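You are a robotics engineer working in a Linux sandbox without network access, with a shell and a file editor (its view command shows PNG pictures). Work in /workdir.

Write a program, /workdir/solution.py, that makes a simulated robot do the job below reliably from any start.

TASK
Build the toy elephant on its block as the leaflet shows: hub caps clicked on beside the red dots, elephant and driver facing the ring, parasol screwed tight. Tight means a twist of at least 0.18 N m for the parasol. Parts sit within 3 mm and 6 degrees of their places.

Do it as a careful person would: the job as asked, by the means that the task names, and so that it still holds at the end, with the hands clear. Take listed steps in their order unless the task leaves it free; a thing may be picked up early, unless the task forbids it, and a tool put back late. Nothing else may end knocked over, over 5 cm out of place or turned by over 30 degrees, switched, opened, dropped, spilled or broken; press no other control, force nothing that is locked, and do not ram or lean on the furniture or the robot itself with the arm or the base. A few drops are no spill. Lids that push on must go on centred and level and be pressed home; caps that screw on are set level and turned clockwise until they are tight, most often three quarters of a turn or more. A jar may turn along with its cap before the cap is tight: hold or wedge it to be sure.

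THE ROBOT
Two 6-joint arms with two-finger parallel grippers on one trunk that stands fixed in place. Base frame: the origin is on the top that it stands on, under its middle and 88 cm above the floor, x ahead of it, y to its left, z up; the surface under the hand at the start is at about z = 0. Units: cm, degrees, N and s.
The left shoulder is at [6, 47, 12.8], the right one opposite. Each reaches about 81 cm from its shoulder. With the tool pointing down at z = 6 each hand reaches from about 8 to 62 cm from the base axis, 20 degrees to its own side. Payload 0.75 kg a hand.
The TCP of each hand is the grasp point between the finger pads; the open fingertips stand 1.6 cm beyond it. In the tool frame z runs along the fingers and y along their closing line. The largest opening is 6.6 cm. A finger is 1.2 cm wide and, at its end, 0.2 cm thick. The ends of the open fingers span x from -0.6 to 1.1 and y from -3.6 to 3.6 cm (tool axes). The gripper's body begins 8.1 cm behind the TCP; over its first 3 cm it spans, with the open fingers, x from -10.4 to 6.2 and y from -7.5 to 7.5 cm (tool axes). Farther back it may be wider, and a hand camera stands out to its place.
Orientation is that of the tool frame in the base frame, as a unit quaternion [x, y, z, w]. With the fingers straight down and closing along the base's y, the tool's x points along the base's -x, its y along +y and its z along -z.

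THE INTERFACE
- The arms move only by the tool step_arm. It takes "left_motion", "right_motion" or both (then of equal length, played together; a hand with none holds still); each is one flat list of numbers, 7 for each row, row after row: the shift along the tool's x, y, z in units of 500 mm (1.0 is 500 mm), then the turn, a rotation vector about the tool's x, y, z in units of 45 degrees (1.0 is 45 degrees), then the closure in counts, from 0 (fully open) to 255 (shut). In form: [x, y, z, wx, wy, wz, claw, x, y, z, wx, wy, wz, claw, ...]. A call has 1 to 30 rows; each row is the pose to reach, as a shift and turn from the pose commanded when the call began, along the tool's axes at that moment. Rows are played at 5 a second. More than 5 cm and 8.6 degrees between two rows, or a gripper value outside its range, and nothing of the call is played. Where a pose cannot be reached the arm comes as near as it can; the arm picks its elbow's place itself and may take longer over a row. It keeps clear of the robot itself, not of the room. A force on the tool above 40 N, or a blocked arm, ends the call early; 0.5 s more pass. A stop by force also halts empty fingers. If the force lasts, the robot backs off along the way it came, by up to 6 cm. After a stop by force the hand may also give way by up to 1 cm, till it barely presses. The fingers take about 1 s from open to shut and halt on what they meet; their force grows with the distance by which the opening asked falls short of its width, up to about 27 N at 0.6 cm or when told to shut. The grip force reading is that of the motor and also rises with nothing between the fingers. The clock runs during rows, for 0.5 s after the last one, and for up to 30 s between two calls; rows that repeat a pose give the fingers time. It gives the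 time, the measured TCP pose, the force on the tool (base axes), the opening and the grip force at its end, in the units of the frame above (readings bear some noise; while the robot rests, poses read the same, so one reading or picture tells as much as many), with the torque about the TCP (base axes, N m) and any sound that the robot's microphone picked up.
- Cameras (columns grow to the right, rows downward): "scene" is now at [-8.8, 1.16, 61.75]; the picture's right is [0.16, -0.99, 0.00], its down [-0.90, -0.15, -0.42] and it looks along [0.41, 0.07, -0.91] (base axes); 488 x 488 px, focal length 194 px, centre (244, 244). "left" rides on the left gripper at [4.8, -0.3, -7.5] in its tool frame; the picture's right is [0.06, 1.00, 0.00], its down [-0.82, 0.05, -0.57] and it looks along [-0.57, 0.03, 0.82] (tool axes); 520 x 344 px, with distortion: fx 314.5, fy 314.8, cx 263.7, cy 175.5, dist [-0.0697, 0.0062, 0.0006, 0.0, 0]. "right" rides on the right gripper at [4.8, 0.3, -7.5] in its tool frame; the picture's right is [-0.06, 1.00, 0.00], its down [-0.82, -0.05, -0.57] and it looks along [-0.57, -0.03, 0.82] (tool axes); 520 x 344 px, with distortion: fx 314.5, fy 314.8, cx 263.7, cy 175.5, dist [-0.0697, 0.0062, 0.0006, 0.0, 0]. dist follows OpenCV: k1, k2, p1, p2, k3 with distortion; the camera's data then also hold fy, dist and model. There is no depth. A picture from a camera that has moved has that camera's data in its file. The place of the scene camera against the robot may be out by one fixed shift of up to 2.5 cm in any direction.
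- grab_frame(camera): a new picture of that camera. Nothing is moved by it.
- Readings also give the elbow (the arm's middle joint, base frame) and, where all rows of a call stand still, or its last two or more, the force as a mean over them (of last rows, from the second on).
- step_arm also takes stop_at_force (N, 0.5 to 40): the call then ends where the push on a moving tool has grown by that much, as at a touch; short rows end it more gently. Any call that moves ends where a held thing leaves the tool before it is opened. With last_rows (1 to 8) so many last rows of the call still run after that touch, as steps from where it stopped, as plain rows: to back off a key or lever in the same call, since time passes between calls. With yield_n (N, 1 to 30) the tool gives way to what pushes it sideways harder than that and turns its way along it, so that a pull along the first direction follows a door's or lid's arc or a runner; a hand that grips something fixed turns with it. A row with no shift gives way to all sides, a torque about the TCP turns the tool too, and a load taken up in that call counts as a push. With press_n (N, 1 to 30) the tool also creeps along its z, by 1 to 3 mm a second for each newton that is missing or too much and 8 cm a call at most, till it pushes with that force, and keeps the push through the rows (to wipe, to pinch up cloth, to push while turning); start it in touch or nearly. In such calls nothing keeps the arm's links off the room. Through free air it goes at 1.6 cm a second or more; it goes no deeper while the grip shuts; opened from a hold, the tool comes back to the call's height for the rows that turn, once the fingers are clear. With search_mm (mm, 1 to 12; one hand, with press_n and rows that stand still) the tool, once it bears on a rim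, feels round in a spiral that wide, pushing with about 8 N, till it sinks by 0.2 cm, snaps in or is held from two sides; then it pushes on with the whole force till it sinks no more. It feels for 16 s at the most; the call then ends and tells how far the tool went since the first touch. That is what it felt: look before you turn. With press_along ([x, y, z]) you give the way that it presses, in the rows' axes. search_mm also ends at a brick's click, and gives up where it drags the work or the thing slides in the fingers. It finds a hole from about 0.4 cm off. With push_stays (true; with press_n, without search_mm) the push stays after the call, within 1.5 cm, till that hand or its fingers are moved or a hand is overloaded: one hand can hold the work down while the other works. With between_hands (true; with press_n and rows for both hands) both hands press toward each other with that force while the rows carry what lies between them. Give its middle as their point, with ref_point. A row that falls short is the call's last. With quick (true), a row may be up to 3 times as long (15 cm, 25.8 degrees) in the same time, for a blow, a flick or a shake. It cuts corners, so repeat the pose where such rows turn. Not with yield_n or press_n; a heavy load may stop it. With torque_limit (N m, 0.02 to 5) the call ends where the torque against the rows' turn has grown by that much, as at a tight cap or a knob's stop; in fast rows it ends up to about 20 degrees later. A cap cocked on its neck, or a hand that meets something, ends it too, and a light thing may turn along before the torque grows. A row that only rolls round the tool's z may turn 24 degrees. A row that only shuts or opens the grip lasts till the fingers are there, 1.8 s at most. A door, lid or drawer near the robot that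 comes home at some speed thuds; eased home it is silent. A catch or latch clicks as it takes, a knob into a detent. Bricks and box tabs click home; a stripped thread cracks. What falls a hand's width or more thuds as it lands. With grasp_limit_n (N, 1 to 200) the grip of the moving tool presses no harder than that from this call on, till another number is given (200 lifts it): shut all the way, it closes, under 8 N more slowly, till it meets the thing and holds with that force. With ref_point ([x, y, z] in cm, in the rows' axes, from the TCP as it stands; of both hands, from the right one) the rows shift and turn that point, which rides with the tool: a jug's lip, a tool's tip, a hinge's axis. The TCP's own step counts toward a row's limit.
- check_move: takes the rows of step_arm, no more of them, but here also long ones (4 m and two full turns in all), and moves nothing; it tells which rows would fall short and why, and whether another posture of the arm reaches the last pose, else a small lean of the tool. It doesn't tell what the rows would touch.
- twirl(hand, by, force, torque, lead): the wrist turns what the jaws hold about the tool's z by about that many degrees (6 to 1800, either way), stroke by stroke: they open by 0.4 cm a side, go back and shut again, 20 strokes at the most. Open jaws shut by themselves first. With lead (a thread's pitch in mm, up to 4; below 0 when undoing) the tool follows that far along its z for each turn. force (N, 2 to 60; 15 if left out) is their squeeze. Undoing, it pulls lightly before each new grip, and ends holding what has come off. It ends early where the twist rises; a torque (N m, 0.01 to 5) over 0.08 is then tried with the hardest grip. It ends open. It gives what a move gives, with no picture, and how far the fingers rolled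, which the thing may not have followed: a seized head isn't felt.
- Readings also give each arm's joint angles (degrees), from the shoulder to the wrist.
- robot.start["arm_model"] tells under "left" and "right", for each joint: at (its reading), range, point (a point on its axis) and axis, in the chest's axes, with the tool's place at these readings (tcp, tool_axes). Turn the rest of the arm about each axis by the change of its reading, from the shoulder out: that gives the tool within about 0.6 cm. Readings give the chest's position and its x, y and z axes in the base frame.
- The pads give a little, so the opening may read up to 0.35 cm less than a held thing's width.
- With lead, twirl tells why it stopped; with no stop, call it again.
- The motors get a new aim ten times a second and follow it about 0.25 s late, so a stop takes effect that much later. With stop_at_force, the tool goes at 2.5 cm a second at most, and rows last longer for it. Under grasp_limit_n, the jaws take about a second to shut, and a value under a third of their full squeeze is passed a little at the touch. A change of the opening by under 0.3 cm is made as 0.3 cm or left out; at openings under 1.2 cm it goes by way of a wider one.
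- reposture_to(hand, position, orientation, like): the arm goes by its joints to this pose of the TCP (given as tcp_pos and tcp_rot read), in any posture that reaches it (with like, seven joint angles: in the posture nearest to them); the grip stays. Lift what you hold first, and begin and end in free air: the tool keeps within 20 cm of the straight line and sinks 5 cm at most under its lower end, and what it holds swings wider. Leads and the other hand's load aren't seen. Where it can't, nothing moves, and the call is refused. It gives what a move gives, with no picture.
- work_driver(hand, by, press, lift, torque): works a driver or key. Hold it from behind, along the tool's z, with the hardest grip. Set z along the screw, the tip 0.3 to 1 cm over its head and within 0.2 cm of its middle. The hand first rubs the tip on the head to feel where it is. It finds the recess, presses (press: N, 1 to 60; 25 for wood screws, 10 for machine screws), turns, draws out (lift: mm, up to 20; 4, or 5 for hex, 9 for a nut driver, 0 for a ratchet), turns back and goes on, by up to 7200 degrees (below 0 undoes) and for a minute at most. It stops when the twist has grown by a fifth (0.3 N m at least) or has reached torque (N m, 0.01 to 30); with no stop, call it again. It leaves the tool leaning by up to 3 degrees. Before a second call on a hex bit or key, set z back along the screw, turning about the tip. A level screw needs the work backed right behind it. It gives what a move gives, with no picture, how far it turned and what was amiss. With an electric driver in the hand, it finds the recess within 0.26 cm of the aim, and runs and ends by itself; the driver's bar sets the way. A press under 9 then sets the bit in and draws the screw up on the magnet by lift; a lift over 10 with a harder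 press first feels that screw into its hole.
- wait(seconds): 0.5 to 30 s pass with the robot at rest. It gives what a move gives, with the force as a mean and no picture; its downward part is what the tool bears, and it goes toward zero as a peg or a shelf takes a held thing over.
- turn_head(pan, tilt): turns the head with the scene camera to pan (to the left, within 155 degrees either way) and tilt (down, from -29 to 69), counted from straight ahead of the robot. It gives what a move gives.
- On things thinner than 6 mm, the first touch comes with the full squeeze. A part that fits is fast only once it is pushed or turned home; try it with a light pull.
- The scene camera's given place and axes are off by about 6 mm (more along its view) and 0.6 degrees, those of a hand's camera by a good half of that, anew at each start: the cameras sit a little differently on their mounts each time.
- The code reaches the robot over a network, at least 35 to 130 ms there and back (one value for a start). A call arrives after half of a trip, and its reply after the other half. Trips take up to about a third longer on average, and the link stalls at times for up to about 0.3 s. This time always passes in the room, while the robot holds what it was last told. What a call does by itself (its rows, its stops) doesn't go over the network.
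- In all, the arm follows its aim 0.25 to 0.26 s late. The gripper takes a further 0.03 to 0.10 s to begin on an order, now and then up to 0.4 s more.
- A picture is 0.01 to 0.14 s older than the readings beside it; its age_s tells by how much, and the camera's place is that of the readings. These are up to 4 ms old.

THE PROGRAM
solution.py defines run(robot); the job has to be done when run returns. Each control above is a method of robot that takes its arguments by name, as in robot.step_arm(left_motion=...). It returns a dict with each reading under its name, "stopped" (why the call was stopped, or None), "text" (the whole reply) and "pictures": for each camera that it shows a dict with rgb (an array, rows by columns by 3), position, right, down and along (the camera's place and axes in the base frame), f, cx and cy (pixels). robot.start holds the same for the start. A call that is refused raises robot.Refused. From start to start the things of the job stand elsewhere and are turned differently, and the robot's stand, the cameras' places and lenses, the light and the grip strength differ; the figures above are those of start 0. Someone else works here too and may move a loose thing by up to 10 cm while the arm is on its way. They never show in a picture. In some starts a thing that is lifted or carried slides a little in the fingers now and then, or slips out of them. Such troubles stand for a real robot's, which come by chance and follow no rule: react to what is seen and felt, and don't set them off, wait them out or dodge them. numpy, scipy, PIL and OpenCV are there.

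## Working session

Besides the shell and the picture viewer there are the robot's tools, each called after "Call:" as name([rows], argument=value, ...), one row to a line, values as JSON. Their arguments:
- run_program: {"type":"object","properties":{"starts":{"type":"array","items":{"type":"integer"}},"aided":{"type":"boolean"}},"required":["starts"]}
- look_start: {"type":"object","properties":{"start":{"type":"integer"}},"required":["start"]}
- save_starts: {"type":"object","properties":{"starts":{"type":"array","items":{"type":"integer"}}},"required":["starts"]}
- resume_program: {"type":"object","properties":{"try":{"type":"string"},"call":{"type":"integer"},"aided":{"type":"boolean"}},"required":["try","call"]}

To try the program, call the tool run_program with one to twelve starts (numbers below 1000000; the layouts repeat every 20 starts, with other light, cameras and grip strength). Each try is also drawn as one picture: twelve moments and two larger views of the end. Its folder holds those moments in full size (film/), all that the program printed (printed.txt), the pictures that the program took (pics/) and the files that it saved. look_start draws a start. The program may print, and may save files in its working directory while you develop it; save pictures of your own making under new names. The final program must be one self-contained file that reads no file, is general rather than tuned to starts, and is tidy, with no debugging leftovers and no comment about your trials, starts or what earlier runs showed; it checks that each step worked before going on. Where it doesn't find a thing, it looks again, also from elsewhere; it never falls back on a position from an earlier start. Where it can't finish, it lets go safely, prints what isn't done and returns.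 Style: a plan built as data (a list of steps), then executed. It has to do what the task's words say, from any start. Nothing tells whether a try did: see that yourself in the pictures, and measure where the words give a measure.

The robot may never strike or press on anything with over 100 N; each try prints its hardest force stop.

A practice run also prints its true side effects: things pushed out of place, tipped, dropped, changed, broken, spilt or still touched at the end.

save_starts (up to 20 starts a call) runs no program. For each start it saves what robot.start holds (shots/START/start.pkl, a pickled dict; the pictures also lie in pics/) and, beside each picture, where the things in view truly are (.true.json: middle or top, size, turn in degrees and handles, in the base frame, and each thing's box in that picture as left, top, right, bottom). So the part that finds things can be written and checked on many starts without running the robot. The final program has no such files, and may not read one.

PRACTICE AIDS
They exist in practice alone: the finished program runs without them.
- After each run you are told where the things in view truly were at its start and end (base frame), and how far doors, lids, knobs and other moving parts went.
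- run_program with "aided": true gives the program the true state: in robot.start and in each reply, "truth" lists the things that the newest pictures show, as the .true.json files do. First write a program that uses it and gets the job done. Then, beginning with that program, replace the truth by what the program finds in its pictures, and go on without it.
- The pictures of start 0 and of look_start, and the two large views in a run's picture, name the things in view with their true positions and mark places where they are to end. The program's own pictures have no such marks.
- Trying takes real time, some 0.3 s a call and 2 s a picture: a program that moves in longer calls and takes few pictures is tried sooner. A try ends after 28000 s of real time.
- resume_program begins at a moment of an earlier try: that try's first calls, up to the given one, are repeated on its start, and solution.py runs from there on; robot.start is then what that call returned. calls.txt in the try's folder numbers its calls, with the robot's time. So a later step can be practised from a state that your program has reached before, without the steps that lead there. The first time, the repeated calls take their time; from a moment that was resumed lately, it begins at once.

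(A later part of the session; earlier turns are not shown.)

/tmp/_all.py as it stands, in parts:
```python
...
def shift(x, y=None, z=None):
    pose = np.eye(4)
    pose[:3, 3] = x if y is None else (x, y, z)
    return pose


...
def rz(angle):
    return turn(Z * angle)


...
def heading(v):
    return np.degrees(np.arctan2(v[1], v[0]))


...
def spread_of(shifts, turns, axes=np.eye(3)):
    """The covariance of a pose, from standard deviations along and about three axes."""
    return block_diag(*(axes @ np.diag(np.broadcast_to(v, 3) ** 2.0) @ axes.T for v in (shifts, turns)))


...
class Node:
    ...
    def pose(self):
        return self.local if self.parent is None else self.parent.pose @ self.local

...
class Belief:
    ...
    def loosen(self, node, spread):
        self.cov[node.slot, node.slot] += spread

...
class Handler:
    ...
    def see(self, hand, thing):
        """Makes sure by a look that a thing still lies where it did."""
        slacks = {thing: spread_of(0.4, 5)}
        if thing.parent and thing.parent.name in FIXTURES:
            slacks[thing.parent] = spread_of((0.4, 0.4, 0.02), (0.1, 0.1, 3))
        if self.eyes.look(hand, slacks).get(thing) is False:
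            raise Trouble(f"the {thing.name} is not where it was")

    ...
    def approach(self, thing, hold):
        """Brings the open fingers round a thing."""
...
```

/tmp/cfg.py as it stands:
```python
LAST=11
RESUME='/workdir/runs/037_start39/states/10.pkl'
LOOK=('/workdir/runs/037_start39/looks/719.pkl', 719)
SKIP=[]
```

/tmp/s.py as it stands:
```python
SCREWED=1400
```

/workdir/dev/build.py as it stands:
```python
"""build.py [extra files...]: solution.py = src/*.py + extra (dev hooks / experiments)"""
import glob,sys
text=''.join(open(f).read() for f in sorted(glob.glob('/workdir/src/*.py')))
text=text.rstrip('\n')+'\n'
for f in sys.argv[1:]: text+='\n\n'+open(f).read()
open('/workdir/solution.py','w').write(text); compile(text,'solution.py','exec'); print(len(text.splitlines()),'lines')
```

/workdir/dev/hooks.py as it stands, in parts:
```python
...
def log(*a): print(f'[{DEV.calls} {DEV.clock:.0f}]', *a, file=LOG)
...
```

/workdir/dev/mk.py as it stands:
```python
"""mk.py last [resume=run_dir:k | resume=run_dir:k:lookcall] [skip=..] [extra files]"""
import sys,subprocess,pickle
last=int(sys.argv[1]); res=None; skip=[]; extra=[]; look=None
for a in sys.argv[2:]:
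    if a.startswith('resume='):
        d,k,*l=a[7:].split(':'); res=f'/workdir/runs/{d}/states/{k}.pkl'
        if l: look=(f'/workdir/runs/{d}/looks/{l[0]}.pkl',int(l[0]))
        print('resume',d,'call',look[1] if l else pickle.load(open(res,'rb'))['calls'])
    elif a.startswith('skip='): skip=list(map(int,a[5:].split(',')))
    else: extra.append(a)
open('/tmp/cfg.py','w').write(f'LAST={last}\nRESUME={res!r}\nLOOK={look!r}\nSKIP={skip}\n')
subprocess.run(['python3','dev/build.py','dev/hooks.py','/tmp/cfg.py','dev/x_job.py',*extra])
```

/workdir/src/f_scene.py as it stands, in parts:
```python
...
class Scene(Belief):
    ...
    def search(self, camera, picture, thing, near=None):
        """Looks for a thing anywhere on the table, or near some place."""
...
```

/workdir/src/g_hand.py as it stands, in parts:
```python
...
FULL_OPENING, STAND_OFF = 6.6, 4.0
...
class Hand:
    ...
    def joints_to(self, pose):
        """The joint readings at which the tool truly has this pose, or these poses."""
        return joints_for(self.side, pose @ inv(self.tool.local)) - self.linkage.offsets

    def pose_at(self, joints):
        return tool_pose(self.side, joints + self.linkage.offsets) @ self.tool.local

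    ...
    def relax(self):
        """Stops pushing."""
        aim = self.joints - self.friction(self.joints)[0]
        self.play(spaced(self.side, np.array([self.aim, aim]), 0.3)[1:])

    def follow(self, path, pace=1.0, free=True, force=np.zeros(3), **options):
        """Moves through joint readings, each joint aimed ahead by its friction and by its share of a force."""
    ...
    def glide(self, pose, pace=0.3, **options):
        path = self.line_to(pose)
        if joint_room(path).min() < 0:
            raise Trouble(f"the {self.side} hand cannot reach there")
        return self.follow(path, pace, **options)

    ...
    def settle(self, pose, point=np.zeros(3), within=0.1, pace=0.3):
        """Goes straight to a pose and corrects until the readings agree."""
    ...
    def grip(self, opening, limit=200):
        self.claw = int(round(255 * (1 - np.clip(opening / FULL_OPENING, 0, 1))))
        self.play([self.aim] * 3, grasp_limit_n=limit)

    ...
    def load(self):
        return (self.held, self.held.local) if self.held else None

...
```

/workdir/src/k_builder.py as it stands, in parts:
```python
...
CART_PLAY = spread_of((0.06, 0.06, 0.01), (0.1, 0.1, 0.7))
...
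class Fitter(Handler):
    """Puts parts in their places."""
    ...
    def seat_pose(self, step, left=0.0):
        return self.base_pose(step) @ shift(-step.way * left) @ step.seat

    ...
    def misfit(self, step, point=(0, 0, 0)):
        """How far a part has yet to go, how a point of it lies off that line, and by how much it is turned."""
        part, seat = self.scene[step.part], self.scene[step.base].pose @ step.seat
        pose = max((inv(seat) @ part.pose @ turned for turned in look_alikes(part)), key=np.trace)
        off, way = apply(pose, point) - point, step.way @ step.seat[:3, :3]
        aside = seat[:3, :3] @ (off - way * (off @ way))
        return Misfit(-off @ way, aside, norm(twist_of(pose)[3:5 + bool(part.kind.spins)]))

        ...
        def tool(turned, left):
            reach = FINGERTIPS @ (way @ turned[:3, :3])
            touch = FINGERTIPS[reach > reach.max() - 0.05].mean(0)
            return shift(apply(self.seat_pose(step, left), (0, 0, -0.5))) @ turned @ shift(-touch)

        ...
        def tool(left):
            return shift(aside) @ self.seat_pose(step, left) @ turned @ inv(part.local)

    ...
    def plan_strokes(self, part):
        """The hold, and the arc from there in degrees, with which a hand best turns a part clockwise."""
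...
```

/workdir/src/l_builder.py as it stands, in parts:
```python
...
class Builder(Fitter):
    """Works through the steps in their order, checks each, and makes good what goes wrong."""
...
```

```bash
cd /workdir; python3 -c "
import json,glob
f=sorted(glob.glob('shots/39/pics/*scene*.true.json') or glob.glob('shots/*/pics/*scene*.true.json'))[0]; d=json.load(open(f)); print(f); print(str(d)[:900])"; sed -n 745,790p runs/037_start39/log.txt | cut -c1-190
```

```text
shots/39/pics/000_scene.true.json
{'time_s': 0.0, 'things': [{'name': 'wheeled axle', 'centre': [7.1, 15.3, 3.0], 'size': [4.8, 4.8, 9.4], 'yaw': 96.0, 'tilt': 90, 'foot_top_z': [0.6, 5.4], 'box': [164, 283, 203, 302]}, {'name': 'spoked wheel', 'centre': [7.4, -12.7, 3.0], 'size': [4.8, 4.8, 1.0], 'yaw': 17.0, 'tilt': 90, 'foot_top_z': [0.5, 5.5], 'box': [290, 278, 300, 297]}, {'name': 'wheeled axle', 'centre': [13.9, 16.0, 3.0], 'size': [4.8, 4.8, 9.4], 'yaw': 96.0, 'tilt': 90, 'foot_top_z': [0.6, 5.4], 'box': [165, 258, 202, 276]}, {'name': 'spoked wheel', 'centre': [13.9, -10.8, 3.0], 'size': [4.8, 4.8, 1.0], 'yaw': 17.0, 'tilt': 90, 'foot_top_z': [0.5, 5.5], 'box': [281, 255, 290, 272]}, {'name': 'brass elephant', 'centre': [35.8, 17.3, 5.0], 'size': [5.6, 14.9, 9.9], 'yaw': 24.0, 'tilt': 0, 'foot_top_z': [0.0, 9.9], 'box': [161, 179, 209, 213]}, {'name': 'red saddle', 'centre': [35.0, 35.3, 1.7], 'size': [5.6, 4.0, 
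[535 1017] move right rows/pace 0.15 err [ 0.07  0.02 -0.24] at [27.9  -2.54 20.74] F [ 5.4  5.4 -2.7] op 4.63
[536 1019] move right rows/pace 0.15 err [ 0.02 -0.03 -0.12] at [27.85 -2.6  20.87] F [ 2.6  2.7 -2.7] op 4.63
[537 1022] move right rows/pace 0.15 err [0.02 0.01 0.02] at [27.85 -2.56 21.  ] F [ 0.1  0.1 -1.7] op 4.63
[538 1022] look right parasol:0.66/434 cpu 0.0
[538 1022]     tip left 1.19 aside [ 0.09  0.02 -0.  ] rot [0.1  0.14 0.03]
[539 1022] look left elephant:0.60/317 cart:0.71/123 parasol:0.75/190 block:0.69/83 saddle:0.72/197 front_axle:0.62/128 seat:0.71/161 rear_axle:0.56/57 driver:0.66/113 holder:0.80/82 rear_wh
[539 1022]     tip left 1.22 aside [ 0.08  0.11 -0.  ] rot [-0.   -0.    0.24]
[540 1024] move right rows/pace 0.12 err [0.03 0.07 0.53] at [27.91 -2.56 20.61] F [2.9 0.9 7. ] op 4.63
[541 1024] look right parasol:0.66/431 cpu 0.0
[541 1024]     tip left 0.80 aside [ 0.09  0.18 -0.  ] rot [ 1.14  0.15 -0.21]
[542 1024] look left elephant:0.61/307 cart:0.71/134 parasol:0.77/178 block:0.70/83 saddle:0.70/196 front_axle:0.61/128 seat:0.70/168 driver:0.66/109 rear_axle:0.57/57 holder:0.78/81 rear_wh
[542 1024]     tip left 0.83 aside [ 0.08  0.18 -0.  ] rot [ 1.14  0.2  -0.14]
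[543 1027] move right rows/pace 0.12 err [ 0.09 -0.01  0.18] at [27.88 -2.81 20.33] F [11.1 10.7 -4.2] op 4.63
[544 1027] look right parasol:0.67/432 cpu 0.1
[544 1027]     tip left 0.54 aside [ 0.15 -0.11 -0.  ] rot [ 0.76 -0.57 -0.26]
[545 1027] look left elephant:0.60/289 cart:0.73/122 parasol:0.76/173 block:0.70/81 saddle:0.69/196 front_axle:0.60/128 seat:0.69/168 driver:0.67/112 rear_axle:0.44/59 holder:0.80/81 rear_wh
[545 1027]     tip left 0.53 aside [ 0.16 -0.02 -0.  ] rot [ 0.37 -0.56 -0.2 ]
[546 1029] move right rows/pace 0.12 err [-0.09 -0.02  0.66] at [27.93 -2.79 20.3 ] F [-2.5 -1.8  6.7] op 4.63
[547 1029] look right parasol:0.68/431 cpu 0.1
[547 1029]     tip left 0.50 aside [ 0.2   0.06 -0.  ] rot [ 0.93 -0.31 -0.2 ]
[548 1029] look left elephant:0.61/297 cart:0.73/136 parasol:0.77/172 block:0.69/81 saddle:0.73/195 front_axle:0.60/128 seat:0.70/170 rear_axle:0.51/54 driver:0.66/112 holder:0.80/82 rear_wh
[548 1029]     tip left 0.51 aside [ 0.18  0.04 -0.  ] rot [ 0.71 -0.36 -0.18]
[550 1033] grip right 6.60 -> 6.61 0.0
[551 1036] move right rows/pace 0.25 err [-0.06  0.02 -0.1 ] at [28.64 -6.69 20.94] F [ 3.6  3.8 -3.7] op 6.61
[552 1036] look right parasol:0.76/300 cpu 0.1
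[552 1036]     tip left 0.54 aside [ 0.12  0.04 -0.  ] rot [-0.11 -0.25  0.03]
[552 1036] PICK parasol right cost 2.4 lean -10 z [-0.07  0.16 -0.98]
[553 1043] move left rows/pace 1.0 err [-0.14 -0.02  0.01] at [28.22 47.83 29.96] F [ 0.4 -1.2 -1.2] op 6.61
[554 1049] move right rows/pace 1.0 err [-0.03 -0.16  0.18] at [28.04 -2.67 24.9 ] F [4.  7.4 3.6] op 6.61
[555 1049] look right parasol:0.60/332 rest:0.66/271 elephant:0.49/147 front_axle:0.00/0? driver:0.62/151 seat:0.70/67 saddle:0.84/15? cart:0.76/28 block:0.00/0? cpu 0.3
[555 1049]     tip left 0.50 aside [ 0.09 -0.01 -0.  ] rot [-0.09 -0.23  0.13]
[556 1052] move right rows/pace 0.3 err [-0.06 -0.09  0.07] at [27.83 -2.33 22.96] F [-1.8 -4.5 -5. ] op 6.61
[557 1052] look right parasol:0.59/384 elephant:0.46/174 rest:0.64/256 driver:0.62/160 front_axle:0.00/0? seat:0.65/101 saddle:0.85/21? cart:0.77/32 block:0.00/0? cpu 0.2
[557 1052]     tip left 0.50 aside [ 0.09  0.01 -0.  ] rot [ 0.13 -0.27  0.11]
[558 1054] grip right 6.60 -> 6.61 0.0
[559 1056] move right rows/pace 0.2 err [-0.05 -0.08 -0.05] at [27.69 -1.96 20.68] F [-2.6 -4.5 -3.1] op 6.61
[560 1056] look right parasol:0.63/437 elephant:0.49/200 rest:0.69/174 seat:0.61/164 driver:0.53/137 front_axle:0.00/0? saddle:0.85/30 cart:0.80/37 block:0.00/0? cpu 0.3
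[560 1056]     tip left 0.49 aside [ 0.1   0.01 -0.  ] rot [ 0.14 -0.42  0.04]
[561 1059] move right rows/pace 0.3 err [ 0.   -0.01  0.21] at [27.69 -1.89 20.93] F [-0.6 -1.8 -0.6] op 6.61
[562 1061] move right rows/pace 0.3 err [-0.02  0.02  0.1 ] at [27.67 -1.86 20.82] F [ 5.8 11.2  5.5] op 6.61
[563 1062] grip right 0.00 -> 4.66 32.8
[564 1065] move right rows/pace 0.6 err [-0.06 -0.03  0.09] at [27.68 -1.9  20.8 ] F [11.4 20.   8.2] op 4.66 TWIST 0.03 Mz 0.08
[565 1068] move right rows/pace 0.6 err [-0.05 -0.07  0.1 ] at [27.73 -1.95 20.81] F [ 7.  11.6  3.2] op 4.66 TWIST 0.04 Mz 0.07
[566 1070] move right rows/pace 0.6 err [0.06 0.01 0.08] at [27.88 -1.89 20.79] F [-1.3 -3.4  6.2] op 4.66 TWIST 0.10 Mz 0.06
[567 1073] move right rows/pace 0.6 err [-0.    0.02  0.05] at [27.86 -1.92 20.76] F [ -6.5 -15.3   0. ] op 4.66 TWIST 0.09 Mz 0.11
[568 1076] move right rows/pace 0.6 err [-0.02  0.04  0.04] at [27.86 -1.94 20.76] F [ 0.2 -1.1  7.5] op 4.66 TWIST 0.07 Mz 0.06
```

```bash
cd /workdir && cat > dev/x_tw.py <<'E'
def _truth(hand, tag):
    r = hand.robot.grab_frame(camera=hand.side)
    T = r['truth']; T = T['things'] if isinstance(T, dict) and 'things' in T else T
    if isinstance(T, dict): T = [t for v in T.values() for t in (v['things'] if isinstance(v, dict) else v)]
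    out = []
    for n in ('parasol', 'round seat', 'red saddle', 'brass elephant'):
        t = next((t for t in T if t['name'] == n), None)
        out.append('%s z %s %s yaw %s tilt %s' % (n[-6:], t['centre'][2], t['foot_top_z'], t['yaw'], t['tilt']) if t else '-')
    log('TRUE', tag, ' | '.join(out))
def _screw(self, step):
    part = self.scene[step.part]
    hold, arc = self.plan_strokes(part)
    hand, spin = hold.hand, rz(heading(part.local[:, 0])) @ hold.turned
    def stroke(*span):
        seat = self.seat_pose(step, self.misfit(step).left) @ spin
        return hand.joints_to(np.array([seat @ rz(-angle) @ hold.grip.pose for angle in range(*span)]))
    self.approach(part, hold)
    total, tw = 0, 0
    _truth(hand, 'start')
    while tw < 0.55 and total < 1900:
        hand.settle(hand.pose_at(stroke(1)[0]), within=0.12)
        hand.grip(0)
        angle = 0
        while angle < arc and tw < 0.55:
            d = 10 if total >= 1400 else 20
            hand.follow(stroke(angle + 2, angle + d + 1, 2), 0.6, free=False, force=-3 * Z)
            angle += d; total += d; tw = hand.torque @ hand.tool.pose[:3, 2] / hand.tool.pose[2, 2]
            _truth(hand, '%d %.2f' % (total, tw))
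        hand.relax()
        hand.grip(FULL_OPENING)
        self.scene.loosen(self.scene["cart"], CART_PLAY)
        self.scene.loosen(part, spread_of((0.02, 0.02, 0.06), (0.3, 0.3, 0)))
        hand.follow(stroke(arc, -1, -2))
        self.see(hand, part)
        _truth(hand, 'open')
    hand.glide(hand.tool.pose @ shift(0, 0, -STAND_OFF), 0.25)
Fitter.screw = _screw
E
python3 dev/mk.py 11 resume=037_start39:10:552 dev/x_tw.py; grep -n "truth" dev/*.py | head -5 | cut -c1-200
```

```text
2476 lines
resume 037_start39 call 552
dev/ba.py:76:            p=Picture(e[2]['pictures'][e[1]]); p.cam=e[1]; p.state=e[3]; p.tag=f'{i} {e[0]}'; p.truth=e[2].get('truth'); out.append(p)
dev/hooks.py:13:            known = ('stopped','text','clock','pictures','chest position','chest axes','head pan, tilt','truth','taken','stops so far')
dev/truescene.py:2:def truths(s):
dev/truescene.py:9:    tr=truths(s)
dev/truescene.py:23:    """a world in layout s, from the truth or, where that is incomplete, from a run's own survey"""
```

Call:
resume_program(try="037_start39", call=552, aided=true)

```text
start 39: the program ran to its end; ended at 1563 s after 318 calls; force stops 1, the hardest at 40 N; side effects: none; picture: runs/041_start39/film.png
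truly, at the start (base frame, cm): wheeled axle middle [7.1, 15.3, 3.0], turned 96.0 degrees; spoked wheel middle [7.4, -12.7, 3.0], turned 17.0 degrees; wheeled axle middle [13.9, 16.0, 3.0], turned 96.0 degrees; spoked wheel middle [13.9, -10.8, 3.0], turned 17.0 degrees; brass elephant middle [35.8, 17.3, 5.0], turned 24.0 degrees; red saddle middle [35.0, 35.3, 1.7], turned -180.0 degrees; round seat middle [16.9, 29.3, 1.0], turned 15.0 degrees; elephant driver middle [39.3, -1.8, 2.0], turned 47.0 degrees; red hub cap middle [9.2, -18.7, 3.0], turned 17.0 degrees; red hub cap middle [15.7, -16.7, 3.0], turned 17.0 degrees; parasol middle [19.8, -33.7, 2.4], turned 158.0 degrees; toy cart middle [26.8, -2.0, 4.7], turned -90.0 degrees; toy elephant leaflet middle [54.8, -3.4, 13.3], turned -89.0 degrees; parasol block middle [36.6, -27.0, 1.0], turned -90.0 degrees; wheel rack middle [11.6, -14.6, 1.2], turned -73.0 degrees; axle rest middle [10.5, 15.8, 1.6], turned -84.0 degrees
truly, at the end (base frame, cm): wheeled axle middle [23.2, -2.2, 4.3], turned -4.0 degrees; spoked wheel middle [31.8, -6.0, 4.2], turned 176.0 degrees; wheeled axle middle [32.0, -2.6, 4.3], turned -4.0 degrees; spoked wheel middle [23.0, -5.5, 4.2], turned -6.0 degrees; brass elephant middle [25.5, -1.8, 10.0], turned -95.0 degrees; red saddle middle [27.9, -2.1, 12.0], turned 85.0 degrees; round seat middle [27.9, -2.0, 14.7], turned 155.0 degrees; elephant driver middle [22.7, -1.6, 16.1], turned -96.0 degrees; red hub cap middle [22.9, -6.8, 4.3], turned -3.0 degrees; parasol middle [28.0, -2.0, 17.9], turned -172.0 degrees; parasol block middle [36.6, -27.0, 1.0], turned -90.0 degrees
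undone [] calls 870
```

```bash
cd /workdir; cat > dev/tr.py <<'E'
import sys,re
prev=None
for l in open(f'/workdir/runs/{sys.argv[1]}/log.txt'):
    if ' TRUE ' not in l: continue
    s=l.split(' TRUE ')[1].strip()
    tag=s.split('arasol')[0]
    key=re.sub(r'arasol (z .*?) yaw \S+',r'\1',s[len(tag):])
    key=key.replace('d seat z','S').replace('saddle z','D').replace('ephant z','E').replace(' tilt 0','')
    yaw=re.search(r'arasol.*?yaw (\S+)',s)
    big=tag.split()[0].isdigit() and int(tag.split()[0])>=1400
    if key!=prev or big: print(tag, yaw and yaw[1], key if key!=prev else '')
    prev=key
E
python3 dev/tr.py 041_start39 | cut -c1-170 | sed 's/\[[0-9., ]*\] yaw/yaw/g' | head -70;  grep -E "INSPECT (saddle|seat|parasol)" runs/041_start39/log.txt
```

```text
start  -98.0 z 18.3 [14.5, 22.0] | S 14.8 yaw 161.0 | D 12.0 yaw 91.0 | E 10.0 yaw -89.0
20 0.01  -118.0 z 18.3 [14.5, 22.1] | S 14.8 yaw 161.0 | D 12.0 yaw 91.0 | E 10.0 yaw -89.0
60 -0.02  -158.0 z 18.3 [14.5, 22.0] | S 14.8 yaw 161.0 | D 12.0 yaw 91.0 | E 10.0 yaw -89.0
100 0.02  162.0 z 18.3 [14.5, 22.1] | S 14.8 yaw 161.0 | D 12.0 yaw 91.0 | E 10.0 yaw -89.0
open  162.0 z 18.3 [14.5, 22.0] | S 14.8 yaw 161.0 | D 12.0 yaw 91.0 | E 10.0 yaw -89.0
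120 0.06  143.0 z 18.3 [14.5, 22.0] | S 14.8 yaw 161.0 | D 12.0 yaw 91.0 | E 10.0 yaw -89.0
160 -0.00  102.0 z 18.3 [14.5, 22.0] | S 14.8 yaw 160.0 | D 12.0 yaw 91.0 | E 10.0 yaw -90.0
180 -0.02  82.0 z 18.3 [14.5, 22.0] | S 14.8 yaw 160.0 | D 12.1 yaw 91.0 | E 10.0 yaw -90.0
open  62.0 z 18.2 [14.5, 22.0] | S 14.8 yaw 160.0 | D 12.0 yaw 91.0 | E 10.0 yaw -90.0
220 0.05  42.0 z 18.2 [14.5, 22.0] | S 14.8 yaw 160.0 | D 12.0 yaw 91.0 | E 10.0 yaw -90.0
260 0.10  2.0 z 18.2 [14.5, 22.0] | S 14.8 yaw 160.0 | D 12.0 yaw 90.0 | E 10.0 yaw -90.0
300 0.07  -37.0 z 18.2 [14.5, 22.0] | S 14.8 yaw 160.0 | D 12.0 yaw 90.0 | E 10.0 yaw -90.0
open  -37.0 z 18.2 [14.5, 22.0] | S 14.8 yaw 160.0 | D 12.0 yaw 90.0 | E 10.0 yaw -90.0
320 -0.04  -58.0 z 18.2 [14.5, 22.0] | S 14.8 yaw 160.0 | D 12.1 yaw 90.0 | E 10.0 yaw -90.0
340 0.03  -78.0 z 18.2 [14.5, 22.0] | S 14.8 yaw 160.0 | D 12.0 yaw 90.0 | E 10.0 yaw -90.0
360 0.05  -98.0 z 18.2 [14.4, 22.0] tilt 1 | S 14.8 yaw 160.0 tilt 1 | D 12.0 yaw 90.0 tilt 1 | E 10.0 yaw -90.0 tilt 1
380 0.08  -117.0 z 18.2 [14.4, 22.0] tilt 1 | S 14.8 yaw 160.0 tilt 1 | D 12.1 yaw 90.0 tilt 1 | E 10.0 yaw -90.0 tilt 1
400 0.03  -138.0 z 18.2 [14.4, 22.0] tilt 1 | S 14.8 yaw 160.0 tilt 1 | D 12.0 yaw 90.0 tilt 1 | E 10.0 yaw -90.0 tilt 1
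open  -138.0 z 18.2 [14.4, 21.9] | S 14.8 yaw 160.0 | D 12.0 yaw 90.0 | E 10.0 yaw -90.0
460 0.05  163.0 z 18.2 [14.4, 22.0] | S 14.8 yaw 160.0 | D 12.0 yaw 90.0 | E 10.0 yaw -90.0
480 0.09  142.0 z 18.2 [14.4, 21.9] | S 14.8 yaw 160.0 | D 12.0 yaw 90.0 | E 10.0 yaw -90.0
500 0.05  122.0 z 18.2 [14.4, 22.0] tilt 1 | S 14.8 yaw 160.0 tilt 1 | D 12.0 yaw 90.0 tilt 1 | E 10.0 yaw -90.0 tilt 1
open  122.0 z 18.2 [14.4, 21.9] | S 14.8 yaw 160.0 | D 12.0 yaw 90.0 | E 10.0 yaw -90.0
520 -0.00  103.0 z 18.2 [14.4, 21.9] | S 14.8 yaw 160.0 | D 12.0 yaw 90.0 | E 10.0 yaw -90.0
560 0.10  63.0 z 18.1 [14.4, 21.9] | S 14.8 yaw 160.0 | D 12.0 yaw 90.0 | E 10.0 yaw -90.0
580 0.03  42.0 z 18.1 [14.4, 21.9] | S 14.8 yaw 160.0 | D 12.0 yaw 90.0 | E 10.0 yaw -90.0
open  22.0 z 18.1 [14.4, 21.9] | S 14.8 yaw 160.0 | D 12.0 yaw 90.0 | E 10.0 yaw -90.0
620 0.01  2.0 z 18.1 [14.4, 21.9] | S 14.8 yaw 160.0 | D 12.0 yaw 90.0 | E 10.0 yaw -90.0
660 0.07  -38.0 z 18.1 [14.4, 21.9] | S 14.8 yaw 160.0 | D 12.0 yaw 90.0 | E 10.0 yaw -90.0
700 0.08  -78.0 z 18.1 [14.4, 21.9] | S 14.8 yaw 160.0 | D 12.0 yaw 90.0 | E 10.0 yaw -90.0
open  -78.0 z 18.1 [14.4, 21.9] | S 14.8 yaw 160.0 | D 12.0 yaw 90.0 | E 10.0 yaw -90.0
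720 0.05  -97.0 z 18.1 [14.4, 21.9] | S 14.8 yaw 160.0 | D 12.0 yaw 90.0 | E 10.0 yaw -90.0
740 0.12  -117.0 z 18.1 [14.3, 21.9] | S 14.8 yaw 160.0 | D 12.0 yaw 90.0 | E 10.0 yaw -90.0
760 0.10  -137.0 z 18.1 [14.3, 21.8] | S 14.8 yaw 160.0 | D 12.0 yaw 90.0 | E 10.0 yaw -90.0
780 0.13  -157.0 z 18.1 [14.3, 21.9] | S 14.8 yaw 160.0 | D 12.0 yaw 90.0 | E 10.0 yaw -90.0
800 0.05  -177.0 z 18.1 [14.3, 21.8] | S 14.8 yaw 160.0 | D 12.0 yaw 90.0 | E 10.0 yaw -90.0
820 0.04  163.0 z 18.1 [14.3, 21.8] | S 14.8 yaw 160.0 | D 12.0 yaw 90.0 | E 10.0 yaw -90.0
840 0.09  143.0 z 18.1 [14.3, 21.8] | S 14.8 yaw 160.0 | D 12.0 yaw 90.0 | E 10.0 yaw -90.0
900 0.12  82.0 z 18.1 [14.3, 21.8] | S 14.8 yaw 160.0 | D 12.0 yaw 90.0 | E 10.0 yaw -90.0
940 0.07  43.0 z 18.0 [14.3, 21.8] | S 14.8 yaw 160.0 | D 12.0 yaw 90.0 | E 10.0 yaw -90.0
960 0.13  23.0 z 18.0 [14.3, 21.8] | S 14.8 yaw 160.0 | D 12.0 yaw 90.0 | E 10.0 yaw -90.0
980 0.09  3.0 z 18.0 [14.3, 21.8] | S 14.8 yaw 160.0 | D 12.0 yaw 90.0 | E 10.0 yaw -90.0
1020 0.11  -37.0 z 18.0 [14.3, 21.8] | S 14.8 yaw 160.0 | D 12.0 yaw 90.0 | E 10.0 yaw -90.0
1060 0.08  -77.0 z 18.0 [14.3, 21.8] | S 14.8 yaw 160.0 | D 12.1 yaw 90.0 | E 10.0 yaw -90.0
1080 0.09  -97.0 z 18.0 [14.2, 21.8] | S 14.8 yaw 160.0 | D 12.0 yaw 90.0 | E 10.0 yaw -90.0
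1100 0.13  -117.0 z 18.0 [14.2, 21.7] | S 14.8 yaw 160.0 | D 12.0 yaw 90.0 | E 10.0 yaw -90.0
1140 0.11  -157.0 z 18.0 [14.2, 21.8] | S 14.8 yaw 160.0 | D 12.0 yaw 90.0 | E 10.0 yaw -90.0
1180 0.06  163.0 z 18.0 [14.2, 21.7] | S 14.8 yaw 160.0 | D 12.0 yaw 90.0 | E 10.0 yaw -90.0
open  143.0 z 18.0 [14.2, 21.7] | S 14.8 yaw 160.0 | D 12.0 yaw 90.0 | E 10.0 yaw -90.0
1220 0.08  124.0 z 18.0 [14.2, 21.7] | S 14.8 yaw 160.0 | D 12.0 yaw 90.0 | E 10.0 yaw -90.0
1240 0.06  104.0 z 18.0 [14.2, 21.8] tilt 1 | S 14.8 yaw 160.0 tilt 1 | D 12.1 yaw 90.0 tilt 1 | E 10.0 yaw -90.0 tilt 1
1260 0.12  84.0 z 18.0 [14.2, 21.7] tilt 1 | S 14.8 yaw 160.0 tilt 1 | D 12.0 yaw 90.0 tilt 1 | E 10.0 yaw -90.0 tilt 1
1280 0.09  64.0 z 17.9 [14.2, 21.7] | S 14.8 yaw 160.0 | D 12.0 yaw 90.0 | E 10.0 yaw -90.0
1340 0.08  4.0 z 17.9 [14.2, 21.7] | S 14.8 yaw 160.0 | D 12.0 yaw 90.0 | E 10.0 yaw -90.0
1400 0.07  -56.0 
open  -56.0 z 17.9 [14.2, 21.7] | S 14.8 yaw 160.0 | D 12.0 yaw 90.0 | E 10.0 yaw -90.0
1410 0.03  -66.0 z 17.9 [14.2, 21.7] | S 14.8 yaw 160.0 | D 12.0 yaw 90.0 | E 10.0 yaw -90.0
1420 0.03  -76.0 z 17.9 [14.2, 21.7] | S 14.8 yaw 160.0 | D 12.0 yaw 90.0 | E 10.0 yaw -90.0
1430 0.07  -86.0 
1440 0.11  -96.0 z 17.9 [14.1, 21.7] | S 14.8 yaw 160.0 | D 12.0 yaw 90.0 | E 10.0 yaw -90.0
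1450 0.10  -106.0 z 17.9 [14.1, 21.7] | S 14.8 yaw 160.0 | D 12.0 yaw 90.0 | E 10.0 yaw -90.0
1460 0.09  -116.0 z 17.9 [14.1, 21.7] | S 14.8 yaw 160.0 | D 12.0 yaw 90.0 | E 10.0 yaw -90.0
1470 0.13  -126.0 z 17.9 [14.1, 21.6] | S 14.7 yaw 160.0 | D 12.0 yaw 90.0 | E 10.0 yaw -90.0
1480 0.22  -135.0 z 17.9 [14.1, 21.7] | S 14.8 yaw 160.0 | D 12.0 yaw 90.0 | E 10.0 yaw -90.0
1490 0.30  -145.0 z 17.9 [14.1, 21.7] | S 14.8 yaw 158.0 | D 12.0 yaw 89.0 | E 10.0 yaw -92.0
1500 0.33  -155.0 z 17.9 [14.1, 21.6] | S 14.7 yaw 156.0 | D 12.0 yaw 86.0 | E 10.0 yaw -94.0
open  -155.0 z 17.9 [14.1, 21.6] | S 14.7 yaw 156.0 | D 12.0 yaw 87.0 | E 10.0 yaw -93.0
1510 0.55  -163.0 z 17.9 [14.1, 21.7] | S 14.8 yaw 156.0 | D 12.0 yaw 86.0 | E 10.0 yaw -94.0
1520 0.67  -172.0 z 17.9 [14.1, 21.7] | S 14.8 yaw 155.0 | D 12.0 yaw 85.0 | E 10.0 yaw -95.0
open  -172.0 z 17.9 [14.1, 21.6] | S 14.7 yaw 155.0 | D 12.0 yaw 85.0 | E 10.0 yaw -95.0
[865 1548] INSPECT saddle True [0.04 0.14 0.57]
[865 1548] INSPECT seat True [0.05 0.14 0.88]
[869 1556] INSPECT parasol True [0.09 0.16 0.33]
```

```bash
cd /workdir && sed -i 's/total, tw = 0, 0/total, tw = SCREWED, 0/' dev/x_tw.py && sed -i "s/out.append('%s z %s %s yaw %s tilt %s' % (n\[-6:\], t\['centre'\]\[2\]/out.append('%s z %s %s yaw %s tilt %s' % (n[-6:], t['centre']/" dev/x_tw.py && python3 dev/mk.py 11 resume=037_start39:10:719 /tmp/s.py dev/x_tw.py
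```

```text
2479 lines
resume 037_start39 call 719
```

Call:
resume_program(try="037_start39", call=719, aided=true)

```text
start 39: the program ran to its end; ended at 1578 s after 87 calls; force stops 0; side effects: none; picture: runs/042_start39/film.png
truly, at the start (base frame, cm): wheeled axle middle [7.1, 15.3, 3.0], turned 96.0 degrees; spoked wheel middle [7.4, -12.7, 3.0], turned 17.0 degrees; wheeled axle middle [13.9, 16.0, 3.0], turned 96.0 degrees; spoked wheel middle [13.9, -10.8, 3.0], turned 17.0 degrees; brass elephant middle [35.8, 17.3, 5.0], turned 24.0 degrees; red saddle middle [35.0, 35.3, 1.7], turned -180.0 degrees; round seat middle [16.9, 29.3, 1.0], turned 15.0 degrees; elephant driver middle [39.3, -1.8, 2.0], turned 47.0 degrees; red hub cap middle [9.2, -18.7, 3.0], turned 17.0 degrees; red hub cap middle [15.7, -16.7, 3.0], turned 17.0 degrees; parasol middle [19.8, -33.7, 2.4], turned 158.0 degrees; toy cart middle [26.8, -2.0, 4.7], turned -90.0 degrees; toy elephant leaflet middle [54.8, -3.4, 13.3], turned -89.0 degrees; parasol block middle [36.6, -27.0, 1.0], turned -90.0 degrees; wheel rack middle [11.6, -14.6, 1.2], turned -73.0 degrees; axle rest middle [10.5, 15.8, 1.6], turned -84.0 degrees
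truly, at the end (base frame, cm): wheeled axle middle [23.2, -2.1, 4.3], turned -3.0 degrees; spoked wheel middle [31.8, -5.9, 4.2], turned 177.0 degrees; wheeled axle middle [32.0, -2.6, 4.3], turned -3.0 degrees; spoked wheel middle [23.0, -5.5, 4.2], turned -8.0 degrees; brass elephant middle [25.5, -1.8, 10.0], turned -95.0 degrees; red saddle middle [28.0, -2.0, 12.0], turned 79.0 degrees; round seat middle [28.1, -1.9, 14.7], turned 145.0 degrees; elephant driver middle [22.7, -1.5, 16.1], turned -95.0 degrees; red hub cap middle [22.9, -6.8, 4.3], turned -3.0 degrees; parasol middle [28.0, -2.0, 17.9], turned 115.0 degrees; parasol block middle [36.6, -27.0, 1.0], turned -90.0 degrees
undone ['saddle'] calls 806
```

```bash
cd /workdir; grep " TRUE " runs/042_start39/log.txt | sed 's/.* TRUE //; s/\] \[[0-9., ]*\] yaw/]/g; s/ tilt 0//g; s/d seat z/S/; s/saddle z/D/; s/ephant z/E/; s/arasol z/P/; s/\.0 / /g; s/,//g';  grep -E "INSPECT (saddle|seat|parasol)" runs/042_start39/log.txt
```

```text
start P [28.1 -2.1 17.9] -57 | S [28.1 -2.0 14.8] 160 | D [28.1 -2.1 12.0] 90 | E [25.6 -2.1 10.0] -90.0
1410 0.06 P [28.1 -2.1 17.9] -67 | S [28.1 -2.1 14.8] 160 | D [28.1 -2.1 12.0] 91 | E [25.6 -2.1 10.0] -90.0
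1420 0.05 P [28.1 -2.1 17.9] -77 | S [28.1 -2.0 14.8] 160 | D [28.1 -2.1 12.0] 90 | E [25.6 -2.1 10.0] -90.0
1430 0.08 P [28.1 -2.1 17.9] -87 | S [28.1 -2.1 14.8] 160 | D [28.1 -2.1 12.0] 90 | E [25.6 -2.1 10.0] -90.0
1440 0.07 P [28.1 -2.1 17.9] -97 | S [28.1 -2.0 14.8] 160 | D [28.1 -2.1 12.0] 90 | E [25.6 -2.1 10.0] -90.0
1450 0.10 P [28.1 -2.1 17.9] -107 | S [28.1 -2.0 14.8] 160 | D [28.1 -2.1 12.0] 90 | E [25.6 -2.1 10.0] -90.0
1460 0.12 P [28.1 -2.1 17.9] -117 | S [28.1 -2.0 14.7] 160 | D [28.1 -2.1 12.0] 90 | E [25.6 -2.1 10.0] -90.0
1470 0.07 P [28.1 -2.1 17.9] -127 | S [28.1 -2.0 14.7] 159 | D [28.1 -2.1 12.0] 90 | E [25.6 -2.1 10.0] -90.0
1480 0.07 P [28.1 -2.0 17.9] -137 | S [28.1 -2.0 14.8] 159 | D [28.1 -2.1 12.0] 90 | E [25.6 -2.1 10.0] -90.0
1490 0.06 P [28.0 -2.0 17.9] -147 | S [28.1 -2.0 14.8] 159 | D [28.1 -2.1 12.0] 89 | E [25.6 -2.1 10.0] -90.0
1500 0.11 P [28.1 -2.0 17.9] -157 tilt 1 | S [28.1 -1.9 14.8] 158 tilt 1 | D [28.1 -2.0 12.0] 89 tilt 1 | E [25.6 -2.0 10.0] -90 tilt 1
open P [28.1 -2.1 17.9] -157 | S [28.1 -2.0 14.7] 158 | D [28.1 -2.1 12.0] 89 | E [25.6 -2.1 10.0] -90.0
1510 0.14 P [28.1 -2.1 17.9] -167 | S [28.1 -2.0 14.7] 157 | D [28.1 -2.1 12.0] 89 | E [25.6 -2.1 10.0] -90.0
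1520 0.15 P [28.1 -2.1 17.9] -176 | S [28.1 -2.0 14.7] 157 | D [28.1 -2.1 12.0] 88 | E [25.6 -2.1 10.0] -90.0
1530 0.18 P [28.0 -2.1 17.9] 174 | S [28.1 -2.0 14.7] 156 | D [28.1 -2.1 12.0] 88 | E [25.6 -2.1 10.0] -90.0
1540 0.27 P [28.1 -2.0 17.9] 164 | S [28.1 -2.0 14.7] 155 | D [28.1 -2.1 12.0] 87 | E [25.6 -2.0 10.0] -90.0
1550 0.26 P [28.0 -1.9 17.9] 154 | S [28.1 -1.9 14.7] 152 | D [28.1 -2.0 12.0] 84 | E [25.5 -1.9 10.0] -92.0
1560 0.33 P [28.0 -1.9 17.9] 145 | S [28.1 -1.9 14.7] 149 | D [28.0 -2.0 12.0] 81 | E [25.5 -1.8 10.0] -95.0
1570 0.40 P [28.0 -1.9 17.9] 135 | S [28.1 -1.9 14.7] 148 | D [28.0 -2.0 12.0] 81 | E [25.5 -1.7 10.0] -95.0
1580 0.48 P [28.0 -1.9 17.9] 125 | S [28.1 -1.9 14.7] 147 | D [28.0 -2.0 12.0] 80 | E [25.5 -1.7 10.0] -95.0
1590 0.56 P [28.0 -1.9 17.9] 116 | S [28.1 -1.9 14.7] 145 | D [28.0 -2.0 12.0] 79 | E [25.5 -1.7 10.0] -95.0
open P [28.0 -2.0 17.9] 115 | S [28.1 -1.9 14.7] 145 | D [28.0 -2.0 12.0] 79 | E [25.5 -1.8 10.0] -95.0
[801 1564] INSPECT saddle True [0.03 0.15 0.47]
[801 1564] INSPECT seat True [0.03 0.16 0.83]
[805 1570] INSPECT parasol True [0.07 0.12 0.59]
```

```bash
cd /workdir && grep " TRUE " runs/042_start39/log.txt | sed 's/.* TRUE //; s/arasol z \[[^]]*\]//; s/d seat z \[[^]]*\]//; s/saddle z \[[^]]*\]//; s/| ephant.*//; s/yaw [-0-9.]* tilt .//g' | tr -d ',' | awk '{printf "%s; ", $0} END {print ""}' | sed 's/  */ /g'; echo; grep " TRUE " runs/041_start39/log.txt | tail -18 | sed 's/.* TRUE //; s/arasol z [0-9.]*//; s/d seat z [0-9.]*//; s/saddle z [0-9.]*//; s/| ephant.*//; s/yaw [-0-9.]* tilt .//g' | tr -d ',' | awk '{printf "%s; ", $0} END {print ""}' | sed 's/  */ /g'; tail -22 runs/042_start39/log.txt | cut -c1-220; grep -n '"saddle"' src/c_models.py
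```

```text
start [14.2 21.7] | [13.8 15.8] | [10.3 13.8] ; 1410 0.06 [14.2 21.7] | [13.8 15.8] | [10.3 13.8] ; 1420 0.05 [14.2 21.7] | [13.8 15.8] | [10.3 13.8] ; 1430 0.08 [14.2 21.7] | [13.8 15.8] | [10.3 13.8] ; 1440 0.07 [14.2 21.7] | [13.8 15.8] | [10.3 13.8] ; 1450 0.10 [14.1 21.6] | [13.7 15.8] | [10.3 13.8] ; 1460 0.12 [14.1 21.6] | [13.7 15.8] | [10.3 13.8] ; 1470 0.07 [14.1 21.7] | [13.7 15.8] | [10.3 13.8] ; 1480 0.07 [14.1 21.7] | [13.7 15.8] | [10.3 13.8] ; 1490 0.06 [14.1 21.7] | [13.7 15.8] | [10.3 13.8] ; 1500 0.11 [14.1 21.7] | [13.7 15.8] | [10.3 13.8] ; open [14.1 21.6] | [13.7 15.7] | [10.3 13.7] ; 1510 0.14 [14.1 21.6] | [13.7 15.7] | [10.3 13.8] ; 1520 0.15 [14.1 21.6] | [13.7 15.7] | [10.3 13.7] ; 1530 0.18 [14.1 21.6] | [13.7 15.7] | [10.3 13.8] ; 1540 0.27 [14.1 21.7] | [13.7 15.8] | [10.3 13.8] ; 1550 0.26 [14.1 21.7] | [13.7 15.8] | [10.3 13.8] ; 1560 0.33 [14.1 21.6] | [13.7 15.7] | [10.3 13.8] ; 1570 0.40 [14.1 21.7] | [13.7 15.8] | [10.3 13.8] ; 1580 0.48 [14.1 21.7] | [13.7 15.8] | [10.3 13.8] ; 1590 0.56 [14.1 21.7] | [13.7 15.8] | [10.3 13.8] ; open [14.1 21.6] | [13.7 15.7] | [10.3 13.7] ; 

1360 0.10 [14.2 21.7] | [13.8 15.8] | [10.3 13.8] ; 1380 0.11 [14.2 21.7] | [13.8 15.8] | [10.3 13.8] ; 1400 0.07 [14.2 21.7] | [13.8 15.8] | [10.3 13.8] ; open [14.2 21.7] | [13.8 15.8] | [10.3 13.8] ; 1410 0.03 [14.2 21.7] | [13.8 15.8] | [10.3 13.8] ; 1420 0.03 [14.2 21.7] | [13.8 15.8] | [10.3 13.8] ; 1430 0.07 [14.2 21.7] | [13.8 15.8] | [10.3 13.8] ; 1440 0.11 [14.1 21.7] | [13.8 15.8] | [10.3 13.8] ; 1450 0.10 [14.1 21.7] | [13.8 15.8] | [10.3 13.8] ; 1460 0.09 [14.1 21.7] | [13.7 15.8] | [10.3 13.8] ; 1470 0.13 [14.1 21.6] | [13.7 15.7] | [10.3 13.8] ; 1480 0.22 [14.1 21.7] | [13.7 15.8] | [10.3 13.8] ; 1490 0.30 [14.1 21.7] | [13.7 15.8] |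 [10.3 13.8] ; 1500 0.33 [14.1 21.6] | [13.7 15.7] | [10.3 13.8] ; open [14.1 21.6] | [13.7 15.7] | [10.3 13.7] ; 1510 0.55 [14.1 21.7] | [13.7 15.8] | [10.3 13.8] ; 1520 0.67 [14.1 21.7] | [13.7 15.8] | [10.3 13.8] ; open [14.1 21.6] | [13.7 15.7] | [10.3 13.7] ; 
[797 1557] INSPECT front cap True [0.09 0.06 0.32]
[798 1560] move right rows/pace 1.0 err [-0.07  0.08  0.16] at [38.86 -7.15 11.24] F [-2.4 -0.9 -1.1] op 6.57
[799 1560] look right cart:0.68/188 rear_axle:0.00/1? block:0.62/93 rack:0.73/387 elephant:0.49/231 rest:0.69/57 front_axle:0.00/0? rear_wheel:0.65/131 front_wheel:0.74/59 saddle:0.44/131 rear_cap:0.67/59 front_cap:0.58/
[799 1560]     tip left 0.05 aside [ 0.11 -0.03 -0.  ] rot [-0.27 -0.71  0.29]
[799 1560] INSPECT rear cap True [0.03 0.01 0.76]
[800 1564] move right rows/pace 1.0 err [-0.03 -0.06 -0.03] at [38.62 -9.75 15.53] F [-11.4  -7.2  -5.4] op 6.57
[801 1564] look right cart:0.78/150 elephant:0.56/262 rack:0.69/378 rear_axle:0.71/99 block:0.58/88 parasol:0.71/184 saddle:0.52/181 front_axle:0.00/1? rear_wheel:0.58/142 seat:0.59/164 driver:0.62/68 front_wheel:0.58/85
[801 1564]     tip left 0.06 aside [ 0.11 -0.02 -0.  ] rot [-0.28 -0.75  0.3 ]
[801 1564] INSPECT elephant True [-0.04  0.04  1.35]
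[801 1564] INSPECT saddle True [0.03 0.15 0.47]
[801 1564] INSPECT seat True [0.03 0.16 0.83]
[802 1568] move right rows/pace 1.0 err [ 0.01 -0.01 -0.07] at [31.75 -6.83 19.6 ] F [3.7 3.3 0.3] op 6.57
[803 1568] look right elephant:0.61/176 parasol:0.73/241 saddle:0.69/252 front_axle:0.00/0? rack:0.72/272 seat:0.69/203 cart:0.72/61 driver:0.64/100 front_wheel:0.62/56 front_cap:0.64/18? cpu 0.3
[803 1568]     tip left 0.05 aside [ 0.11 -0.03 -0.  ] rot [-0.31 -0.77  0.31]
[803 1568] INSPECT driver True [0.   0.02 1.57]
[804 1570] move right rows/pace 1.0 err [ 0.12  0.05 -0.2 ] at [ 36.43 -10.58  22.06] F [4.7 3.8 0.6] op 6.57
[805 1570] look right elephant:0.58/272 cart:0.76/92 parasol:0.75/161 saddle:0.64/166 front_axle:0.00/0? rear_axle:0.68/67 block:0.69/26 seat:0.68/135 rack:0.72/187 driver:0.62/86 front_wheel:0.56/94 front_cap:0.60/46 cp
[805 1570]     tip left 0.07 aside [ 0.12 -0.02 -0.  ] rot [-0.31 -0.5   0.39]
[805 1570] INSPECT parasol True [0.07 0.12 0.59]
[805 1570] STATE 2
[806 1578] move right rows/pace 1.0 err [0.1  0.01 0.01] at [ 27.23 -46.89  30.45] F [ 7.1 -1.7  5.7] op 6.57
[806 1578] END ['saddle'] cpu 9
```

```bash
cd /workdir && sed -i 's/tw < 0.55/tw < 1.2/g' dev/x_tw.py && python3 dev/mk.py 11 resume=037_start39:10:719 /tmp/s.py dev/x_tw.py
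```

```text
2479 lines
resume 037_start39 call 719
```

Call:
resume_program(try="037_start39", call=719, aided=true)

```text
start 39: the program ran to its end; ended at 1700 s after 174 calls; force stops 0; side effects: none; picture: runs/043_start39/film.png
truly, at the start (base frame, cm): wheeled axle middle [7.1, 15.3, 3.0], turned 96.0 degrees; spoked wheel middle [7.4, -12.7, 3.0], turned 17.0 degrees; wheeled axle middle [13.9, 16.0, 3.0], turned 96.0 degrees; spoked wheel middle [13.9, -10.8, 3.0], turned 17.0 degrees; brass elephant middle [35.8, 17.3, 5.0], turned 24.0 degrees; red saddle middle [35.0, 35.3, 1.7], turned -180.0 degrees; round seat middle [16.9, 29.3, 1.0], turned 15.0 degrees; elephant driver middle [39.3, -1.8, 2.0], turned 47.0 degrees; red hub cap middle [9.2, -18.7, 3.0], turned 17.0 degrees; red hub cap middle [15.7, -16.7, 3.0], turned 17.0 degrees; parasol middle [19.8, -33.7, 2.4], turned 158.0 degrees; toy cart middle [26.8, -2.0, 4.7], turned -90.0 degrees; toy elephant leaflet middle [54.8, -3.4, 13.3], turned -89.0 degrees; parasol block middle [36.6, -27.0, 1.0], turned -90.0 degrees; wheel rack middle [11.6, -14.6, 1.2], turned -73.0 degrees; axle rest middle [10.5, 15.8, 1.6], turned -84.0 degrees
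truly, at the end (base frame, cm): wheeled axle middle [23.2, -2.2, 4.3], turned -4.0 degrees; wheeled axle middle [32.0, -2.6, 4.3], turned -4.0 degrees; spoked wheel middle [23.0, -5.5, 4.2], turned -6.0 degrees; brass elephant middle [25.5, -1.8, 10.0], turned -95.0 degrees; red saddle middle [28.0, -2.1, 12.0], turned 72.0 degrees; round seat middle [28.1, -2.0, 14.7], turned 127.0 degrees; elephant driver middle [22.7, -1.6, 16.1], turned -95.0 degrees; red hub cap middle [22.9, -6.8, 4.3], turned -3.0 degrees; parasol middle [28.0, -2.0, 17.9], turned 48.0 degrees; parasol block middle [36.6, -27.0, 1.0], turned -90.0 degrees
undone ['saddle'] calls 893
```

```bash
cd /workdir && cat > dev/tr.py <<'E'
import sys,re
out=[]
for l in open(f'/workdir/runs/{sys.argv[1]}/log.txt'):
    if ' REPLY ' in l and 'heard' in l: out.append(l.strip()[-60:])
    if ' TRUE ' not in l: continue
    s=l.split(' TRUE ')[1].strip()
    tag=s.split('arasol')[0]
    y=[float(v) for v in re.findall(r'yaw (\S+)',s)]
    if len(y)==4: out.append('%s P%d S%d D%d E%d'%(tag.strip(),*[(v-y[3])%360 for v in y[:3]],y[3]))
print('; '.join(out))
E
python3 dev/tr.py 043_start39
```

```text
start P33 S250 D180 E-90; 1410 0.06 P23 S250 D180 E-90; 1420 0.10 P13 S250 D180 E-90; 1430 0.05 P3 S250 D180 E-90; 1440 0.14 P353 S250 D180 E-90; 1450 0.10 P343 S250 D180 E-90; 1460 0.05 P333 S250 D180 E-90; 1470 0.10 P323 S249 D180 E-90; 1480 0.09 P313 S249 D180 E-90; 1490 0.09 P303 S249 D179 E-90; 1500 0.11 P293 S248 D179 E-90; open P293 S248 D179 E-90; 1510 0.19 P284 S247 D179 E-90; 1520 0.25 P274 S247 D178 E-90; 1530 0.29 P264 S246 D177 E-90; 1540 0.28 P254 S245 D177 E-90; 1550 0.30 P245 S244 D176 E-91; 1560 0.30 P238 S243 D175 E-94; 1570 0.36 P229 S243 D175 E-95; 1580 0.45 P220 S241 D175 E-95; 1590 0.56 P210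 S240 D174 E-95; 1600 0.72 P201 S239 D173 E-95; open P201 S239 D173 E-95; 1610 0.82 P193 S237 D172 E-95; 1620 0.92 P185 S236 D171 E-95; 1630 0.71 P183 S235 D171 E-95; 1640 0.77 P181 S234 D170 E-95; 1650 1.08 P174 S232 D169 E-95; 1660 0.93 P168 S231 D168 E-95; 1670 0.71 P167 S230 D168 E-95; 1680 1.00 P165 S230 D167 E-95; 1690 0.90 P162 S229 D167 E-95; 1700 0.62 P161 S228 D167 E-95; open P161 S228 D167 E-95; 1710 0.64 P161 S228 D167 E-95; 1720 1.12 P159 S227 D166 E-95; 1730 0.81 P158 S227 D166 E-95; 1740 0.85 P157 S226 D166 E-95; 1750 0.92 P156 S226 D166 E-95; 1760 0.59 P155 S226 D166 E-95; 1770 1.14 P154 S225 D166 E-95; 1780 0.82 P153 S225 D166 E-95; 1790 0.88 P152 S225 D166 E-95; 1800 0.95 P151 S224 D166 E-95; open P151 S225 D167 E-95; 1810 0.87 P150 S224 D166 E-95; 1820 0.71 P150 S224 D167 E-95; 1830 1.05 P148 S223 D166 E-95; 1840 0.73 P147 S223 D166 E-95; 1850 1.07 P147 S223 D166 E-95; 1860 0.85 P146 S222 D166 E-95; 1870 0.72 P145 S222 D166 E-95; 1880 0.99 P144 S222 D166 E-95; 1890 0.60 P143 S222 D166 E-95; 1900 1.13 P143 S221 D166 E-95; open P143 S222 D167 E-95
```

```bash
cd /workdir && cat > dev/x_tw3.py <<'E'
def _screw(self, step):
    part = self.scene[step.part]
    hold, arc = self.plan_strokes(part)
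    hand, spin = hold.hand, rz(heading(part.local[:, 0])) @ hold.turned
    def stroke(*span):
        seat = self.seat_pose(step, self.misfit(step).left) @ spin
        return hand.joints_to(np.array([seat @ rz(-angle) @ hold.grip.pose for angle in range(*span)]))
    self.approach(part, hold)
    total, tw, out = 0, 0, []
    while tw < LIMIT and total < MOST:
        first = total < FIRST
        hand.settle((DIST if first else np.eye(4)) @ hand.pose_at(stroke(1)[0]), within=0.12)
        hand.grip(0)
        angle = 0
        while angle < arc and tw < LIMIT and total < MOST:
            d = 10 if total >= 1440 else min(arc - angle, 1440 - total)
            hand.follow(stroke(angle + 2, angle + d + 1, 2), 0.6, free=False, force=np.array(FORCE if first else (0, 0, -3.0)))
            angle += d; total += d; tw = hand.torque @ hand.tool.pose[:3, 2] / hand.tool.pose[2, 2]
            out.append('%d:%.2f%s' % (total, tw, hand.reply.get('heard', '')))
        hand.relax()
        hand.grip(FULL_OPENING)
        self.scene.loosen(self.scene["cart"], CART_PLAY)
        self.scene.loosen(part, spread_of((0.02, 0.02, 0.06), (0.3, 0.3, 0)))
        hand.follow(stroke(arc, -1, -2))
        if total % 300 == 0: self.see(hand, part)
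    print(*out)
    hand.glide(hand.tool.pose @ shift(0, 0, -STAND_OFF), 0.25)
Fitter.screw = _screw
Builder.look_over = lambda self: True
E
echo "LIMIT=1.3; MOST=1600; FIRST=0; DIST=np.eye(4); FORCE=(0,0,-3.)" > /tmp/s3.py; python3 dev/mk.py 11 resume=037_start39:10:552 /tmp/s3.py dev/x_tw3.py
```

```text
2471 lines
resume 037_start39 call 552
```

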